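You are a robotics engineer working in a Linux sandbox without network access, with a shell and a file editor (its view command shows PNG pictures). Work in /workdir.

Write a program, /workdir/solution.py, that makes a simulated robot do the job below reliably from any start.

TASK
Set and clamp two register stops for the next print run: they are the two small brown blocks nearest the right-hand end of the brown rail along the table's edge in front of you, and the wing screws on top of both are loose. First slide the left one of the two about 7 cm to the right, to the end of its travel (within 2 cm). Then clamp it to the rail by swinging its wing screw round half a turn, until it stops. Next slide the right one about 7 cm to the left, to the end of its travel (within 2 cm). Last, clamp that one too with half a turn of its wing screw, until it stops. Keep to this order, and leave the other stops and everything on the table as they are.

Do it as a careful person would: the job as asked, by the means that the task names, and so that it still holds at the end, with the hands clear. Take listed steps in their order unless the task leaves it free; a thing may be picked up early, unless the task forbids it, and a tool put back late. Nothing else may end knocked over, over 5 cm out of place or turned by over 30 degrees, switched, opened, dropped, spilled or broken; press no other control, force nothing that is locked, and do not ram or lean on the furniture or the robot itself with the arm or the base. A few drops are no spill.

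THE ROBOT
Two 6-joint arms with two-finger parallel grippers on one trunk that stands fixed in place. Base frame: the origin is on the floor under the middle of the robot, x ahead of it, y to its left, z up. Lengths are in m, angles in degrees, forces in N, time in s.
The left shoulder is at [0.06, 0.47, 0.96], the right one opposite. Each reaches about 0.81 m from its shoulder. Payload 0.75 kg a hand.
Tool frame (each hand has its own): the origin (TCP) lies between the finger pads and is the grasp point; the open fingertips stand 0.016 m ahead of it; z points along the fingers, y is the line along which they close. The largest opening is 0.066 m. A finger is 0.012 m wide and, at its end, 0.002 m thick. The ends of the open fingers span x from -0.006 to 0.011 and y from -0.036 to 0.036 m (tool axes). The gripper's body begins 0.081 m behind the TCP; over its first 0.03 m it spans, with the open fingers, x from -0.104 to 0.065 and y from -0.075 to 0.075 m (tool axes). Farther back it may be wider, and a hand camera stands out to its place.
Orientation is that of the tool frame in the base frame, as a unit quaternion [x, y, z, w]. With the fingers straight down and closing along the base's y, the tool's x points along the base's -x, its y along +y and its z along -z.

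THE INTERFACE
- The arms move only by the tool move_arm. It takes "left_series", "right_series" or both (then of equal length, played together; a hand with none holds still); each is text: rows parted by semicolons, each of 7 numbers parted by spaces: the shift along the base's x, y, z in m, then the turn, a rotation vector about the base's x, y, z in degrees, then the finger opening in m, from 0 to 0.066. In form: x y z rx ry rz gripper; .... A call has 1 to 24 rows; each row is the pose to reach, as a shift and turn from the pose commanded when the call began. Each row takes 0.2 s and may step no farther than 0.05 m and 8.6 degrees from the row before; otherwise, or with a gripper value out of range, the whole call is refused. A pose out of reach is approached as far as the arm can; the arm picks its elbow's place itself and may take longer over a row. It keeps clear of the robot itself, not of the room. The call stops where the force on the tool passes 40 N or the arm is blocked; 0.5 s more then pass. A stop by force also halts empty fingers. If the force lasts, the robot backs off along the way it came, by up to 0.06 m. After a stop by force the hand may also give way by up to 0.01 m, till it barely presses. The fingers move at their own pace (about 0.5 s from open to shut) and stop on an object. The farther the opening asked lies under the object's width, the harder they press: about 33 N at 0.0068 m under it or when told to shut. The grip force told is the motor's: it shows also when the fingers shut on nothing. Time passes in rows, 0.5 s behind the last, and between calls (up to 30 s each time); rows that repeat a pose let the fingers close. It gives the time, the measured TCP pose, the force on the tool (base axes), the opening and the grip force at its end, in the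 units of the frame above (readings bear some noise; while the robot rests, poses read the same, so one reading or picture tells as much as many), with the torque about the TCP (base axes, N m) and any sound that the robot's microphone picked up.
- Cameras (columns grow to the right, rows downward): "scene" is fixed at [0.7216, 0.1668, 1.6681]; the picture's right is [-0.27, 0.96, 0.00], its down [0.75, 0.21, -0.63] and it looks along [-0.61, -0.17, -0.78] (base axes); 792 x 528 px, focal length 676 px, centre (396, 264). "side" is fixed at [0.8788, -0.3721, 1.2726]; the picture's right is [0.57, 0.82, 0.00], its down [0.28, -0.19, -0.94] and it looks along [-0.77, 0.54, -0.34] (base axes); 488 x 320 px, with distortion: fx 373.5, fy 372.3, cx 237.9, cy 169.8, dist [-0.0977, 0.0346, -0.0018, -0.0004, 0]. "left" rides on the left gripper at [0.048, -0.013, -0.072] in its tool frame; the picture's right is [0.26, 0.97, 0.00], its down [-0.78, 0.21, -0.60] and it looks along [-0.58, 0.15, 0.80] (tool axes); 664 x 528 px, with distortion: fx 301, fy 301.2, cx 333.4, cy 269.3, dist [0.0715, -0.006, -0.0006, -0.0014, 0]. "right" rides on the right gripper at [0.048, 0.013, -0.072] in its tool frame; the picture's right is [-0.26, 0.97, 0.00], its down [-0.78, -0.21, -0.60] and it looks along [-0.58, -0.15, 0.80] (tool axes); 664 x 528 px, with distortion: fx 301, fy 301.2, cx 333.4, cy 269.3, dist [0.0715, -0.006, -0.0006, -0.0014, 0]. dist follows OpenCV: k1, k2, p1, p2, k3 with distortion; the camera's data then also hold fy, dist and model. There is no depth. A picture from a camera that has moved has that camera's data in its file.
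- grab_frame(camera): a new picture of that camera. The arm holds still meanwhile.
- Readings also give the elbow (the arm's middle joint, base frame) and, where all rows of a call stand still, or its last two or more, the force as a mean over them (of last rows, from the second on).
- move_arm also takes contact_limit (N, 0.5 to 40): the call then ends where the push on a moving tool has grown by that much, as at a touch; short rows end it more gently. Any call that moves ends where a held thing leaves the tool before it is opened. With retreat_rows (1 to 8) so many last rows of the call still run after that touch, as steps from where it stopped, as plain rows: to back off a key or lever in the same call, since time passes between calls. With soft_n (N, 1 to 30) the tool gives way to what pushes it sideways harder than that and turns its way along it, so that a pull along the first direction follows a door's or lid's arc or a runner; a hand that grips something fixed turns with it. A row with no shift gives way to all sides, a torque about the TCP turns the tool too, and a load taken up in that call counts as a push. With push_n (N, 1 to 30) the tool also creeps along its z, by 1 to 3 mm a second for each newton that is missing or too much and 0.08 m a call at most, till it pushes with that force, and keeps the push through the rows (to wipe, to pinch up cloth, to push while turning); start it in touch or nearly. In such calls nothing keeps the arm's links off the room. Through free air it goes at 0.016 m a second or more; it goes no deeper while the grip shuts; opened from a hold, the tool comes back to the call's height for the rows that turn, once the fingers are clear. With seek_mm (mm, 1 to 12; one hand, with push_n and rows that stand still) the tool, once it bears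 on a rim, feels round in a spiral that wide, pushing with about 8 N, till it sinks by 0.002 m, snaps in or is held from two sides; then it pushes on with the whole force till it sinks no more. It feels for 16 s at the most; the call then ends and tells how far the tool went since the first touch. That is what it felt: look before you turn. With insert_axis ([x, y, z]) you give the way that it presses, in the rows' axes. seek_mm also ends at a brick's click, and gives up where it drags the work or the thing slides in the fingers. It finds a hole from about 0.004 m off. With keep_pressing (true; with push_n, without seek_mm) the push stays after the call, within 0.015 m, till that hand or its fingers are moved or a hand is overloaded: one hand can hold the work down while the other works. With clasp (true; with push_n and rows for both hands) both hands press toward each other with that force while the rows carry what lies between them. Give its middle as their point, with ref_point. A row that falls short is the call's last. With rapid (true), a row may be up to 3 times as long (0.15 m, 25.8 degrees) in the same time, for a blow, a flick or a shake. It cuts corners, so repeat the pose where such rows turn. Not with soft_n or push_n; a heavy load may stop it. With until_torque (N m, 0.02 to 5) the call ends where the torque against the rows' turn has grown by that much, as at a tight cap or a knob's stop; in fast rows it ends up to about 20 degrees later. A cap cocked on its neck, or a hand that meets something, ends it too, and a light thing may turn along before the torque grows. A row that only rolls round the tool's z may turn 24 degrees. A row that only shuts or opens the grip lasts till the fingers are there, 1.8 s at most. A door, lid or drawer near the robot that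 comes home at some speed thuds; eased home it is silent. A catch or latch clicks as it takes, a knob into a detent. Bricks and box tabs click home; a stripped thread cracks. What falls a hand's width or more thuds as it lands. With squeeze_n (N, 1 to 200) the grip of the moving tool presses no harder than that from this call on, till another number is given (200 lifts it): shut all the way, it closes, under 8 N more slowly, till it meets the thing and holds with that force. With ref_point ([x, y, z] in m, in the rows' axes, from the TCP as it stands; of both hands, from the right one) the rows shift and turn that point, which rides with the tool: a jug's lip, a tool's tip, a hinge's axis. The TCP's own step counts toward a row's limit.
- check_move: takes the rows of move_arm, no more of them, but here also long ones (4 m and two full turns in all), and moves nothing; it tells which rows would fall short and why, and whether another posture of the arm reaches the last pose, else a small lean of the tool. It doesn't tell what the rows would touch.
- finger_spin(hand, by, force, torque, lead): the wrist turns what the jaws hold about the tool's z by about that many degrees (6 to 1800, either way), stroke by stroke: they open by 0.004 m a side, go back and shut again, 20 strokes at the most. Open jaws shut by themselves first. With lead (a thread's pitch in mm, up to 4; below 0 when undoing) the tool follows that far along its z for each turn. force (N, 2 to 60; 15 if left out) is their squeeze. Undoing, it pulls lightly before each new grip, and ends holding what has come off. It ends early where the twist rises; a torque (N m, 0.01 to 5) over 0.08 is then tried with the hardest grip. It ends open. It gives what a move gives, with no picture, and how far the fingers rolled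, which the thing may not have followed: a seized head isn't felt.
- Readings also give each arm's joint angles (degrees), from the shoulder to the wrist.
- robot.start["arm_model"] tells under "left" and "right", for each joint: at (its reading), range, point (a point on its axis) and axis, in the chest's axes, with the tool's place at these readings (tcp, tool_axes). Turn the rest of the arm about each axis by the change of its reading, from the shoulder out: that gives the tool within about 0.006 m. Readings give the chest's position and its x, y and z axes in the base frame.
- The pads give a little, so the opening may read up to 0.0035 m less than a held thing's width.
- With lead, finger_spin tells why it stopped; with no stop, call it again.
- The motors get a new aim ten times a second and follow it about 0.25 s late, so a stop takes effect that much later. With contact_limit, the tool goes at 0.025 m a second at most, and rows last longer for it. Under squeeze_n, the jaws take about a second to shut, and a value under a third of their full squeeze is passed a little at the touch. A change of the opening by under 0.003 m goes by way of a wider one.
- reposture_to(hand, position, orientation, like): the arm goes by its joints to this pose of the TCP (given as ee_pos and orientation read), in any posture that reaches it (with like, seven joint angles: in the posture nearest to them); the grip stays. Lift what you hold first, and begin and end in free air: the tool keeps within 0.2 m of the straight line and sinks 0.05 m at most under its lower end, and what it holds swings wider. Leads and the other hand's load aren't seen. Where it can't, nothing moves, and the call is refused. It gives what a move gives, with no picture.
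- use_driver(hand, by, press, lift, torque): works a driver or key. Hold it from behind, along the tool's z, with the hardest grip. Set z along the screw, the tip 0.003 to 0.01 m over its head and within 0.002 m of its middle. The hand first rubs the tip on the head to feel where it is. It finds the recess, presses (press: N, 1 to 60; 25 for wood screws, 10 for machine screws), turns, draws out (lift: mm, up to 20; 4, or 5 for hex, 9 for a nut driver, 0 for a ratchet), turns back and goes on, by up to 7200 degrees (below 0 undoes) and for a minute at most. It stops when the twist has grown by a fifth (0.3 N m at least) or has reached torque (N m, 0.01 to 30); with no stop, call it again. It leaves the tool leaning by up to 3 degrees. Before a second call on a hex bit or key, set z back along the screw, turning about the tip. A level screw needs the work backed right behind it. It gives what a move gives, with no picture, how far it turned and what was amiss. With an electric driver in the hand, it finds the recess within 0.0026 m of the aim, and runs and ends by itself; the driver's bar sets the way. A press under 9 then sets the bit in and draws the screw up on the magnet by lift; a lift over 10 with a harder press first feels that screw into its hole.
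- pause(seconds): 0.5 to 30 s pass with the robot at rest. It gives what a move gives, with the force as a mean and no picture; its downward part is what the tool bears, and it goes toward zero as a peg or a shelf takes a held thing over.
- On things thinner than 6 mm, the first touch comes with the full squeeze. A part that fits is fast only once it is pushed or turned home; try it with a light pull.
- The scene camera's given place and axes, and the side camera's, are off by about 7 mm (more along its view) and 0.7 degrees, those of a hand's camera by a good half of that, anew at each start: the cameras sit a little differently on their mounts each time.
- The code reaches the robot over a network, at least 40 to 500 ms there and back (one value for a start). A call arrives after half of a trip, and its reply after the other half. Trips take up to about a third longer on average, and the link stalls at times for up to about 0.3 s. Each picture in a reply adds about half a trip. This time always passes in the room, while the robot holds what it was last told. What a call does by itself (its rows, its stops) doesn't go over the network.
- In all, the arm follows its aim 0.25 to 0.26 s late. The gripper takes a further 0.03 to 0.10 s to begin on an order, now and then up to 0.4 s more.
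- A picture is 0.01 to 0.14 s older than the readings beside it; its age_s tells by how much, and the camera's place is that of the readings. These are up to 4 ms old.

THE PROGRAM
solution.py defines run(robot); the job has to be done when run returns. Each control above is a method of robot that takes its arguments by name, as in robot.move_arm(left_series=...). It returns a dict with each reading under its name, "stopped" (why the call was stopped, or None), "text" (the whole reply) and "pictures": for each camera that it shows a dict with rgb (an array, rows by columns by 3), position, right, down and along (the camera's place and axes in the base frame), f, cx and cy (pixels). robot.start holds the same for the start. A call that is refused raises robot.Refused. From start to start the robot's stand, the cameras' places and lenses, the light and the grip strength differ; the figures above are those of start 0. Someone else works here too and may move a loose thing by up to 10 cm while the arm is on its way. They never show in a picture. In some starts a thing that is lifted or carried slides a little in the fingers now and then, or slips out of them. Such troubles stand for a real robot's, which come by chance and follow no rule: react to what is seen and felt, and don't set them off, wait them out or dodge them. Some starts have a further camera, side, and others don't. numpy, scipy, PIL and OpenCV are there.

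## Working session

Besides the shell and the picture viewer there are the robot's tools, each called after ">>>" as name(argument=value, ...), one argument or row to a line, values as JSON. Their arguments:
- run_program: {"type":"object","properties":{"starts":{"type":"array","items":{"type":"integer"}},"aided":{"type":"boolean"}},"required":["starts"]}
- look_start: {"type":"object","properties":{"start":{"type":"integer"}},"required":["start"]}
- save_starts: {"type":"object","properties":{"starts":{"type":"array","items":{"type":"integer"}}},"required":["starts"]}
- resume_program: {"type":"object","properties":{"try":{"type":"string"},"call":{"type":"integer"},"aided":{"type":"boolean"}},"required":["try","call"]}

Start 0 reads:
time: 0.0
left_ee_pos: [0.3782, 0.3136, 1.1029]
left_orientation: [0.001, 1.0, 0.002, -0.005]
left_ft_force: [0.4, 0.3, -0.6]
left_torque: [-0.02, -0.01, -0.04]
left_grip_width: 0.066
left_gripper_force: 0.1
left_joint angles: [26.1, 0.0, 0.0, 81.8, 0.1, 98.8, 26.0]
left_elbow: [0.114, 0.444, 1.2601]
right_ee_pos: [0.2874, -0.0391, 1.101]
right_orientation: [-0.001, 1.0, -0.006, -0.003]
right_ft_force: [0.4, 1.5, 1.3]
right_torque: [-0.08, -0.01, 0.01]
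right_grip_width: 0.066
right_gripper_force: 0.2
right_joint angles: [62.2, 34.1, 0.0, 31.2, 0.1, 115.5, 62.0]
right_elbow: [0.161, -0.2779, 1.175]
chest position: [0.0001, -0.0002, 0.96]
chest axes: [[1.0, -0.0002, 0.0], [0.0002, 1.0, 0.0], [0.0, 0.0, 1.0]]
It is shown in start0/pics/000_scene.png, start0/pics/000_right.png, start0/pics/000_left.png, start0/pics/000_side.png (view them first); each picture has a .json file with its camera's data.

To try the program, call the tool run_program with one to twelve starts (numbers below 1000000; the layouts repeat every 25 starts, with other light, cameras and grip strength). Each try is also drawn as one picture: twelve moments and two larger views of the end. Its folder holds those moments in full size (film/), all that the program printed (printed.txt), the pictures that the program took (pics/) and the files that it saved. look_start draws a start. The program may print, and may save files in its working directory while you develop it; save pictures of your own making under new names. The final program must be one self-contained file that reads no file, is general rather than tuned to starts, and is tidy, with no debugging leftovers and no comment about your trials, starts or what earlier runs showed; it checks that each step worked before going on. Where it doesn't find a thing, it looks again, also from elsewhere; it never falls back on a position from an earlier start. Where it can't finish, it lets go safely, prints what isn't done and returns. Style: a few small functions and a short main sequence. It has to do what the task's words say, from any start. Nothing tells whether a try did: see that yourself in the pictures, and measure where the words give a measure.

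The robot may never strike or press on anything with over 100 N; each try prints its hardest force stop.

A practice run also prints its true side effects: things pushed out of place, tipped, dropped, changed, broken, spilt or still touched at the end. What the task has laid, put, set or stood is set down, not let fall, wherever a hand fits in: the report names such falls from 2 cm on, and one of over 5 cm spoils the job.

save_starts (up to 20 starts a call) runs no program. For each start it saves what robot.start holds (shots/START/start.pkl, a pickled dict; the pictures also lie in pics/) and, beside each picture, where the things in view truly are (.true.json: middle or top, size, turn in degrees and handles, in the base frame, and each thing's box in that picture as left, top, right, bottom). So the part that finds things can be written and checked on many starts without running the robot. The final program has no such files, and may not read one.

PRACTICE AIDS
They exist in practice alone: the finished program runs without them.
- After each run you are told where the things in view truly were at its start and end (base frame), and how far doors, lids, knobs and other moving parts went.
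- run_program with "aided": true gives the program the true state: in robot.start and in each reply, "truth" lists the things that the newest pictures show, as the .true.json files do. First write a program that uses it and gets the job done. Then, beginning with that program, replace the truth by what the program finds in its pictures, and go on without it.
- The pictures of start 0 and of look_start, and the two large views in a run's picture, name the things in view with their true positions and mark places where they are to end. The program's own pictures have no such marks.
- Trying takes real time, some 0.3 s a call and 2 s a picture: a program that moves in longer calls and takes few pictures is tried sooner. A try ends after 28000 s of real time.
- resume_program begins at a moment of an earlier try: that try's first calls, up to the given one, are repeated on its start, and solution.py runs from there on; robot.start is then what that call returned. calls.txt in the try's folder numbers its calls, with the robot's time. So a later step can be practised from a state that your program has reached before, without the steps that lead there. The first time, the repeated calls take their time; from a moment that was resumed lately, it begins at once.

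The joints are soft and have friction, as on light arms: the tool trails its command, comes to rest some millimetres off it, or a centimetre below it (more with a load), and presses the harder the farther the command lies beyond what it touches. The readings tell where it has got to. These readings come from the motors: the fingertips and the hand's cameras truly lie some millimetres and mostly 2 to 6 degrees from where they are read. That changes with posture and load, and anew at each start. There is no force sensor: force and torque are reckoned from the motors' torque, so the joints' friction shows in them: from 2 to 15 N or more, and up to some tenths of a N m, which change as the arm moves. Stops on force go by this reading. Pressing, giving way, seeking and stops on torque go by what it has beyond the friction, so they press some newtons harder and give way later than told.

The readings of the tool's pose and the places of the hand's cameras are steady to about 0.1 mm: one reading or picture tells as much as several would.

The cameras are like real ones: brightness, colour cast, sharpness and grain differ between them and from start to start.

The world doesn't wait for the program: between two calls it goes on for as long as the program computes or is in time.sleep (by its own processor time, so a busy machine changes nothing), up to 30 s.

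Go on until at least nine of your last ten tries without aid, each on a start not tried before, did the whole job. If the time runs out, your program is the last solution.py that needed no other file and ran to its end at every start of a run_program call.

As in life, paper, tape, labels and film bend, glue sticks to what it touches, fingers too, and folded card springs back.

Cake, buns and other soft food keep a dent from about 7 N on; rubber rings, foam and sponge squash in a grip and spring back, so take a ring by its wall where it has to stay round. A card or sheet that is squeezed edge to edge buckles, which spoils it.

```bash
cd /workdir; ls -laR . | head -50; cat start0/pics/*.json; nproc; python3 -c "import cv2, numpy, scipy; print(cv2.__version__, numpy.__version__, scipy.__version__)"
```

```text
.:
total 16
drwxr-xr-x  4 agent agent 4096 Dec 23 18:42 .
drwxr-xr-x 22 root  root  4096 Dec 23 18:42 ..
drwxr-xr-x  2 agent agent 4096 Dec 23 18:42 pics
drwxr-xr-x  3 agent agent 4096 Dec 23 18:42 start0

./pics:
total 8
drwxr-xr-x 2 agent agent 4096 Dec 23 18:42 .
drwxr-xr-x 4 agent agent 4096 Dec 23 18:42 ..

./start0:
total 12
drwxr-xr-x 3 agent agent 4096 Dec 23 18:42 .
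drwxr-xr-x 4 agent agent 4096 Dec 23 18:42 ..
drwxr-xr-x 2 agent agent 4096 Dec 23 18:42 pics

./start0/pics:
total 1796
drwxr-xr-x 2 agent agent   4096 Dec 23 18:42 .
drwxr-xr-x 3 agent agent   4096 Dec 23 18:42 ..
-rw-r--r-- 1 agent agent    274 Jan  1  1970 000_left.json
-rw-r--r-- 1 agent agent 490799 Jan  1  1970 000_left.png
-rw-r--r-- 1 agent agent    278 Jan  1  1970 000_right.json
-rw-r--r-- 1 agent agent 466871 Jan  1  1970 000_right.png
-rw-r--r-- 1 agent agent    197 Jan  1  1970 000_scene.json
-rw-r--r-- 1 agent agent 633749 Jan  1  1970 000_scene.png
-rw-r--r-- 1 agent agent    278 Jan  1  1970 000_side.json
-rw-r--r-- 1 agent agent 218094 Jan  1  1970 000_side.png
{"position": [0.3312, 0.3008, 1.1754], "right": [-0.2545, 0.9671, 0.0065], "down": [0.7812, 0.2016, 0.5908], "along": [0.57, 0.1554, -0.8068], "f": 301.0, "cx": 333.4, "cy": 269.3, "fy": 301.2, "dist": [0.0715, -0.006, -0.0006, -0.0014, 0], "model": "radial", "age_s": 0.04}{"position": [0.2396, -0.0256, 1.1732], "right": [0.2542, 0.967, -0.012], "down": [0.7793, -0.1975, 0.5947], "along": [0.5728, -0.1605, -0.8039], "f": 301.0, "cx": 333.4, "cy": 269.3, "fy": 301.2, "dist": [0.0715, -0.006, -0.0006, -0.0014, 0], "model": "radial", "age_s": 0.018}{"position": [0.7216, 0.1668, 1.6681], "right": [-0.2663, 0.9639, 0.0], "down": [0.7492, 0.207, -0.6292], "along": [-0.6064, -0.1675, -0.7773], "f": 675.9, "cx": 396.0, "cy": 264.0, "age_s": 0.041}{"position": [0.8788, -0.3721, 1.2726], "right": [0.5683, 0.8228, 0.0], "down": [0.2769, -0.1913, -0.9417], "along": [-0.7748, 0.5351, -0.3366], "f": 373.5, "cx": 237.9, "cy": 169.8, "fy": 372.3, "dist": [-0.0977, 0.0346, -0.0018, -0.0004, 0], "model": "radial", "age_s": 0.058}2
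4.12.0 2.3.5 1.16.1
```

View /workdir/start0/pics/000_scene.png

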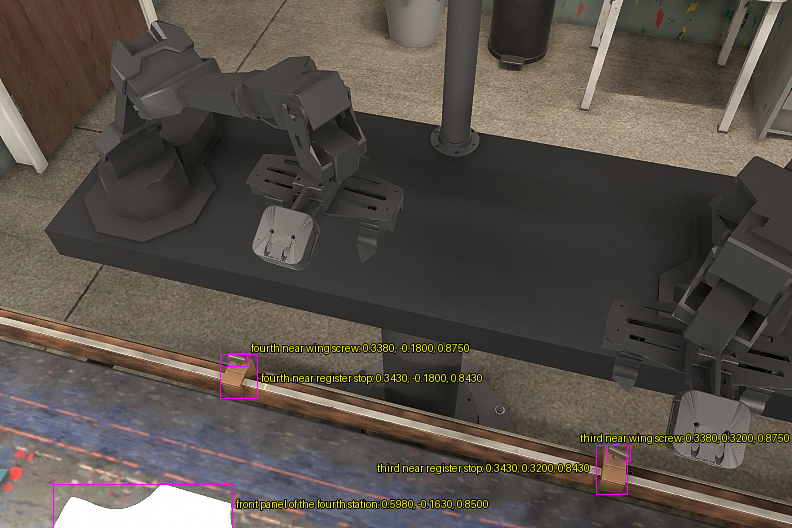

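View /workdir/start0/pics/000_right.png

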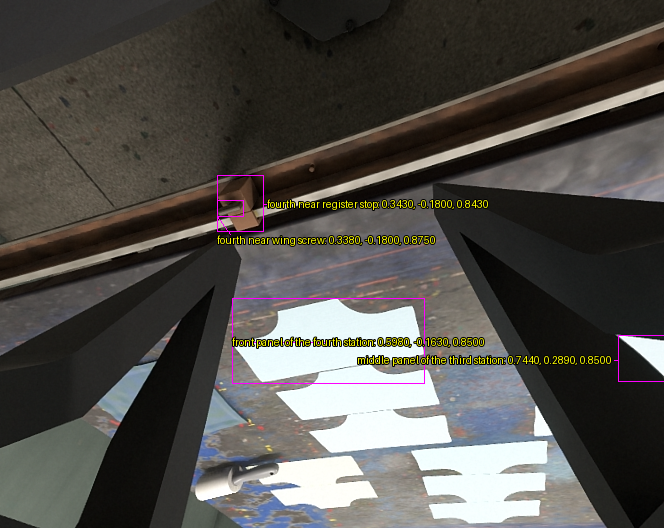

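View /workdir/start0/pics/000_left.png

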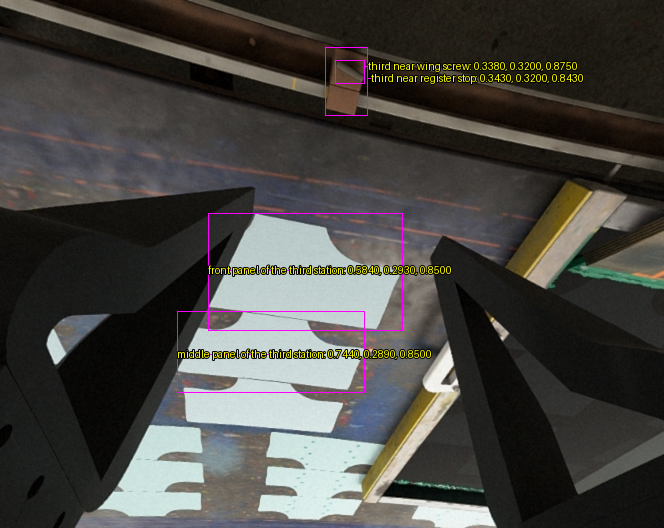

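View /workdir/start0/pics/000_side.png

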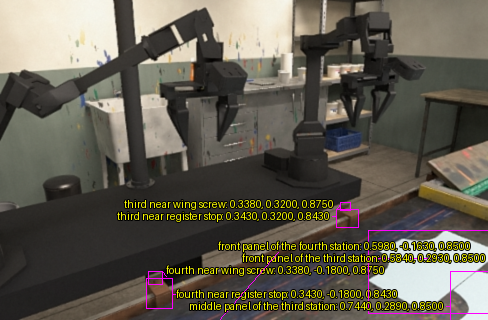

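>>> save_starts(
  starts=[0,1,2,3,4,5,6,7,8,9,10,11,12,13,14,15,16,17,18,19],
)

```text
shots/0: start.pkl, pics/000_scene.true.json, pics/000_right.true.json, pics/000_left.true.json, pics/000_side.true.json
shots/1: start.pkl, pics/000_scene.true.json, pics/000_right.true.json, pics/000_left.true.json, pics/000_side.true.json
shots/2: start.pkl, pics/000_scene.true.json, pics/000_right.true.json, pics/000_left.true.json, pics/000_side.true.json
shots/3: start.pkl, pics/000_scene.true.json, pics/000_right.true.json, pics/000_left.true.json, pics/000_side.true.json
shots/4: start.pkl, pics/000_scene.true.json, pics/000_right.true.json, pics/000_left.true.json, pics/000_side.true.json
shots/5: start.pkl, pics/000_scene.true.json, pics/000_right.true.json, pics/000_left.true.json, pics/000_side.true.json
shots/6: start.pkl, pics/000_scene.true.json, pics/000_right.true.json, pics/000_left.true.json, pics/000_side.true.json
shots/7: start.pkl, pics/000_scene.true.json, pics/000_right.true.json, pics/000_left.true.json, pics/000_side.true.json
shots/8: start.pkl, pics/000_scene.true.json, pics/000_right.true.json, pics/000_left.true.json, pics/000_side.true.json
shots/9: start.pkl, pics/000_scene.true.json, pics/000_right.true.json, pics/000_left.true.json, pics/000_side.true.json
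shots/10: start.pkl, pics/000_scene.true.json, pics/000_right.true.json, pics/000_left.true.json, pics/000_side.true.json
shots/11: start.pkl, pics/000_scene.true.json, pics/000_right.true.json, pics/000_left.true.json, pics/000_side.true.json
shots/12: start.pkl, pics/000_scene.true.json, pics/000_right.true.json, pics/000_left.true.json, pics/000_side.true.json
shots/13: start.pkl, pics/000_scene.true.json, pics/000_right.true.json, pics/000_left.true.json, pics/000_side.true.json
shots/14: start.pkl, pics/000_scene.true.json, pics/000_right.true.json, pics/000_left.true.json, pics/000_side.true.json
shots/15: start.pkl, pics/000_scene.true.json, pics/000_right.true.json, pics/000_left.true.json, pics/000_side.true.json
shots/16: start.pkl, pics/000_scene.true.json, pics/000_right.true.json, pics/000_left.true.json, pics/000_side.true.json
shots/17: start.pkl, pics/000_scene.true.json, pics/000_right.true.json, pics/000_left.true.json, pics/000_side.true.json
shots/18: start.pkl, pics/000_scene.true.json, pics/000_right.true.json, pics/000_left.true.json, pics/000_side.true.json
shots/19: start.pkl, pics/000_scene.true.json, pics/000_right.true.json, pics/000_left.true.json, pics/000_side.true.json
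```

>>> save_starts(
  starts=[20,21,22,23,24,25,26,27,28,29,30,31,32,33,34,35,36,37,38,39],
)

```text
shots/20: start.pkl, pics/000_scene.true.json, pics/000_right.true.json, pics/000_left.true.json, pics/000_side.true.json
shots/21: start.pkl, pics/000_scene.true.json, pics/000_right.true.json, pics/000_left.true.json, pics/000_side.true.json
shots/22: start.pkl, pics/000_scene.true.json, pics/000_right.true.json, pics/000_left.true.json, pics/000_side.true.json
shots/23: start.pkl, pics/000_scene.true.json, pics/000_right.true.json, pics/000_left.true.json, pics/000_side.true.json
shots/24: start.pkl, pics/000_scene.true.json, pics/000_right.true.json, pics/000_left.true.json, pics/000_side.true.json
shots/25: start.pkl, pics/000_scene.true.json, pics/000_right.true.json, pics/000_left.true.json, pics/000_side.true.json
shots/26: start.pkl, pics/000_scene.true.json, pics/000_right.true.json, pics/000_left.true.json, pics/000_side.true.json
shots/27: start.pkl, pics/000_scene.true.json, pics/000_right.true.json, pics/000_left.true.json, pics/000_side.true.json
shots/28: start.pkl, pics/000_scene.true.json, pics/000_right.true.json, pics/000_left.true.json, pics/000_side.true.json
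shots/29: start.pkl, pics/000_scene.true.json, pics/000_right.true.json, pics/000_left.true.json, pics/000_side.true.json
shots/30: start.pkl, pics/000_scene.true.json, pics/000_right.true.json, pics/000_left.true.json, pics/000_side.true.json
shots/31: start.pkl, pics/000_scene.true.json, pics/000_right.true.json, pics/000_left.true.json, pics/000_side.true.json
shots/32: start.pkl, pics/000_scene.true.json, pics/000_right.true.json, pics/000_left.true.json, pics/000_side.true.json
shots/33: start.pkl, pics/000_scene.true.json, pics/000_right.true.json, pics/000_left.true.json, pics/000_side.true.json
shots/34: start.pkl, pics/000_scene.true.json, pics/000_right.true.json, pics/000_left.true.json, pics/000_side.true.json
shots/35: start.pkl, pics/000_scene.true.json, pics/000_right.true.json, pics/000_left.true.json, pics/000_side.true.json
shots/36: start.pkl, pics/000_scene.true.json, pics/000_right.true.json, pics/000_left.true.json, pics/000_side.true.json
shots/37: start.pkl, pics/000_scene.true.json, pics/000_right.true.json, pics/000_left.true.json, pics/000_side.true.json
shots/38: start.pkl, pics/000_scene.true.json, pics/000_right.true.json, pics/000_left.true.json, pics/000_side.true.json
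shots/39: start.pkl, pics/000_scene.true.json, pics/000_right.true.json, pics/000_left.true.json, pics/000_side.true.json
```

```bash
cd /workdir; ls -R shots/0 shots/1; cat shots/0/pics/000_scene.true.json; echo; python3 -c "
import pickle
s=pickle.load(open('shots/0/start.pkl','rb'))
for k,v in s.items():
    if k=='pictures':
        for c,p in v.items(): print(c,{a:(b if a!='rgb' else b.shape) for a,b in p.items()})
    else: print(k,repr(v))
"
```

```text
shots/0:
pics
start.pkl

shots/0/pics:
000_left.json
000_left.png
000_left.true.json
000_right.json
000_right.png
000_right.true.json
000_scene.json
000_scene.png
000_scene.true.json
000_side.json
000_side.png
000_side.true.json

shots/1:
pics
start.pkl

shots/1/pics:
000_left.json
000_left.png
000_left.true.json
000_right.json
000_right.png
000_right.true.json
000_scene.json
000_scene.png
000_scene.true.json
000_side.json
000_side.png
000_side.true.json
{"time_s": 0.0, "things": [{"name": "third near register stop", "centre": [0.343, 0.32, 0.843], "handles": [[0.338, 0.319, 0.854]], "moves": "slides", "axis": [0.0, -1.0, 0.0], "now": -0.03, "shut_open": [-0.04, 0.04], "box": [596, 445, 627, 494]}, {"name": "third near wing screw", "centre": [0.338, 0.32, 0.875], "handles": [[0.338, 0.32, 0.877]], "moves": "turns", "axis": [0.0, 0.0, 1.0], "pivot": [0.338, 0.32, 0.85], "now": 180.0, "shut_open": [0.0, 180.0], "box": [607, 445, 630, 461]}, {"name": "fourth near register stop", "centre": [0.343, -0.18, 0.843], "handles": [[0.338, -0.181, 0.854]], "moves": "slides", "axis": [0.0, -1.0, 0.0], "now": 0.03, "shut_open": [-0.04, 0.04], "box": [220, 354, 257, 398]}, {"name": "fourth near wing screw", "centre": [0.338, -0.18, 0.875], "handles": [[0.338, -0.18, 0.877]], "moves": "turns", "axis": [0.0, 0.0, 1.0], "pivot": [0.338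, -0.18, 0.85], "now": 180.0, "shut_open": [0.0, 180.0], "box": [228, 353, 247, 366]}, {"name": "front panel of the third station", "centre": [0.584, 0.293, 0.85], "corners": [[0.653, 0.146, 0.85], [0.654, 0.443, 0.85], [0.537, 0.444, 0.85], [0.545, 0.145, 0.85]], "top_z": 0.85, "own_corners": [[0.537, 0.444, 0.85], [0.545, 0.145, 0.85], [0.653, 0.146, 0.85], [0.654, 0.443, 0.85]], "lies_open": 1.0}, {"name": "front panel of the fourth station", "centre": [0.598, -0.163, 0.85], "corners": [[0.665, -0.308, 0.85], [0.666, -0.019, 0.85], [0.556, -0.019, 0.85], [0.556, -0.308, 0.85]], "top_z": 0.85, "own_corners": [[0.556, -0.019, 0.85], [0.556, -0.308, 0.85], [0.665, -0.308, 0.85], [0.666, -0.019, 0.85]], "lies_open": 1.0, "box": [53, 484, 232, 528]}, {"name": "middle panel of the third station", "centre": [0.744, 0.289, 0.85], "corners": [[0.81, 0.142, 0.85], [0.816, 0.436, 0.85], [0.702, 0.438, 0.85], [0.699, 0.144, 0.85]], "top_z": 0.85, "own_corners": [[0.702, 0.438, 0.85], [0.699, 0.144, 0.85], [0.81, 0.142, 0.85], [0.816, 0.436, 0.85]], "lies_open": 1.0}]}
stopped None
text 'time: 0.0\nleft_ee_pos: [0.3782, 0.3136, 1.1029]\nleft_orientation: [0.001, 1.0, 0.002, -0.005]\nleft_ft_force: [0.4, 0.3, -0.6]\nleft_torque: [-0.02, -0.01, -0.04]\nleft_grip_width: 0.066\nleft_gripper_force: 0.1\nleft_joint angles: [26.1, 0.0, 0.0, 81.8, 0.1, 98.8, 26.0]\nleft_elbow: [0.114, 0.444, 1.2601]\nright_ee_pos: [0.2874, -0.0391, 1.101]\nright_orientation: [-0.001, 1.0, -0.006, -0.003]\nright_ft_force: [0.4, 1.5, 1.3]\nright_torque: [-0.08, -0.01, 0.01]\nright_grip_width: 0.066\nright_gripper_force: 0.2\nright_joint angles: [62.2, 34.1, 0.0, 31.2, 0.1, 115.5, 62.0]\nright_elbow: [0.161, -0.2779, 1.175]\nchest position: [0.0001, -0.0002, 0.96]\nchest axes: [[1.0, -0.0002, 0.0], [0.0002,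 1.0, 0.0], [0.0, 0.0, 1.0]]'
time 0.0
left_ee_pos [0.3782, 0.3136, 1.1029]
left_orientation [0.001, 1.0, 0.002, -0.005]
left_ft_force [0.4, 0.3, -0.6]
left_torque [-0.02, -0.01, -0.04]
left_grip_width 0.066
left_gripper_force 0.1
left_joint angles [26.1, 0.0, 0.0, 81.8, 0.1, 98.8, 26.0]
left_elbow [0.114, 0.444, 1.2601]
right_ee_pos [0.2874, -0.0391, 1.101]
right_orientation [-0.001, 1.0, -0.006, -0.003]
right_ft_force [0.4, 1.5, 1.3]
right_torque [-0.08, -0.01, 0.01]
right_grip_width 0.066
right_gripper_force 0.2
right_joint angles [62.2, 34.1, 0.0, 31.2, 0.1, 115.5, 62.0]
right_elbow [0.161, -0.2779, 1.175]
chest position [0.0001, -0.0002, 0.96]
chest axes [[1.0, -0.0002, 0.0], [0.0002, 1.0, 0.0], [0.0, 0.0, 1.0]]
scene {'position': array([0.7216, 0.1668, 1.6681]), 'right': array([-0.2663,  0.9639,  0.    ]), 'down': array([ 0.7492,  0.207 , -0.6292]), 'along': array([-0.6064, -0.1675, -0.7773]), 'f': 675.9, 'cx': 396.0, 'cy': 264.0, 'age_s': 0.041, 'rgb': (528, 792, 3)}
right {'position': array([ 0.2396, -0.0256,  1.1732]), 'right': array([ 0.2542,  0.967 , -0.012 ]), 'down': array([ 0.7793, -0.1975,  0.5947]), 'along': array([ 0.5728, -0.1605, -0.8039]), 'f': 301.0, 'cx': 333.4, 'cy': 269.3, 'fy': 301.2, 'dist': array([ 0.0715, -0.006 , -0.0006, -0.0014,  0.    ]), 'model': 'radial', 'age_s': 0.018, 'rgb': (528, 664, 3)}
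left {'position': array([0.3312, 0.3008, 1.1754]), 'right': array([-0.2545,  0.9671,  0.0065]), 'down': array([0.7812, 0.2016, 0.5908]), 'along': array([ 0.57  ,  0.1554, -0.8068]), 'f': 301.0, 'cx': 333.4, 'cy': 269.3, 'fy': 301.2, 'dist': array([ 0.0715, -0.006 , -0.0006, -0.0014,  0.    ]), 'model': 'radial', 'age_s': 0.04, 'rgb': (528, 664, 3)}
side {'position': array([ 0.8788, -0.3721,  1.2726]), 'right': array([0.5683, 0.8228, 0.    ]), 'down': array([ 0.2769, -0.1913, -0.9417]), 'along': array([-0.7748,  0.5351, -0.3366]), 'f': 373.5, 'cx': 237.9, 'cy': 169.8, 'fy': 372.3, 'dist': array([-0.0977,  0.0346, -0.0018, -0.0004,  0.    ]), 'model': 'radial', 'age_s': 0.058, 'rgb': (320, 488, 3)}
arm_model {'left': {'at': [26.14, 0.03, 0.0, 81.78, 0.06, 98.84, 26.02], 'range': [[-175.0, 175.0], [-104.0, 70.0], [0.0, 0.0], [2.0, 178.0], [-175.0, 175.0], [-105.0, 126.0], [-175.0, 175.0]], 'point': [[0.06, 0.47, -0.048], [0.06, 0.47, 0.0], [0.06, 0.47, 0.0], [0.1136, 0.4437, 0.3], [0.2913, 0.3565, 0.3284], [0.3802, 0.3129, 0.3427], [0.3791, 0.3133, 0.2379]], 'axis': [[0.0, 0.0, -1.0], [0.4405, 0.8977, 0.0], [0.0, 0.0, 0.0], [0.4405, 0.8977, 0.0], [-0.8886, 0.436, -0.1423], [0.4407, 0.8977, -0.0011], [0.0108, -0.0041, 0.9999]], 'slides': [False, False, False, False, False, False, False], 'tcp': [0.3781, 0.3137, 0.1429], 'tool_axes': [[-0.9999, 0.0014, 0.01], [0.0015, 1.0, 0.0041], [-0.01, 0.0041, -0.9999]]}, 'right': {'at': [62.17, 34.08, 0.0, 31.2, 0.08, 115.51, 62.02], 'range': [[-175.0, 175.0], [-104.0, 70.0], [0.0, 0.0], [2.0, 178.0], [-175.0, 175.0], [-105.0, 126.0], [-175.0, 175.0]], 'point': [[0.06, -0.47, -0.0481], [0.06, -0.47, 0.0], [0.06, -0.47, 0.0], [0.1615, -0.2777, 0.2151], [0.2463, -0.1171, 0.2988], [0.2887, -0.0368, 0.3406], [0.288, -0.038, 0.2359]], 'axis':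 [[0.0, 0.0, 1.0], [-0.8843, 0.4669, 0.0], [0.0, 0.0, 0.0], [-0.8843, 0.4669, 0.0], [0.4241, 0.8032, 0.4183], [-0.8846, 0.4664, 0.0012], [-0.0075, -0.0116, -0.9999]], 'slides': [False, False, False, False, False, False, False], 'tcp': [0.2873, -0.0391, 0.1409], 'tool_axes': [[-1.0, -0.0023, 0.0067], [-0.0024, 0.9999, -0.0116], [-0.0067, -0.0116, -0.9999]]}}
```

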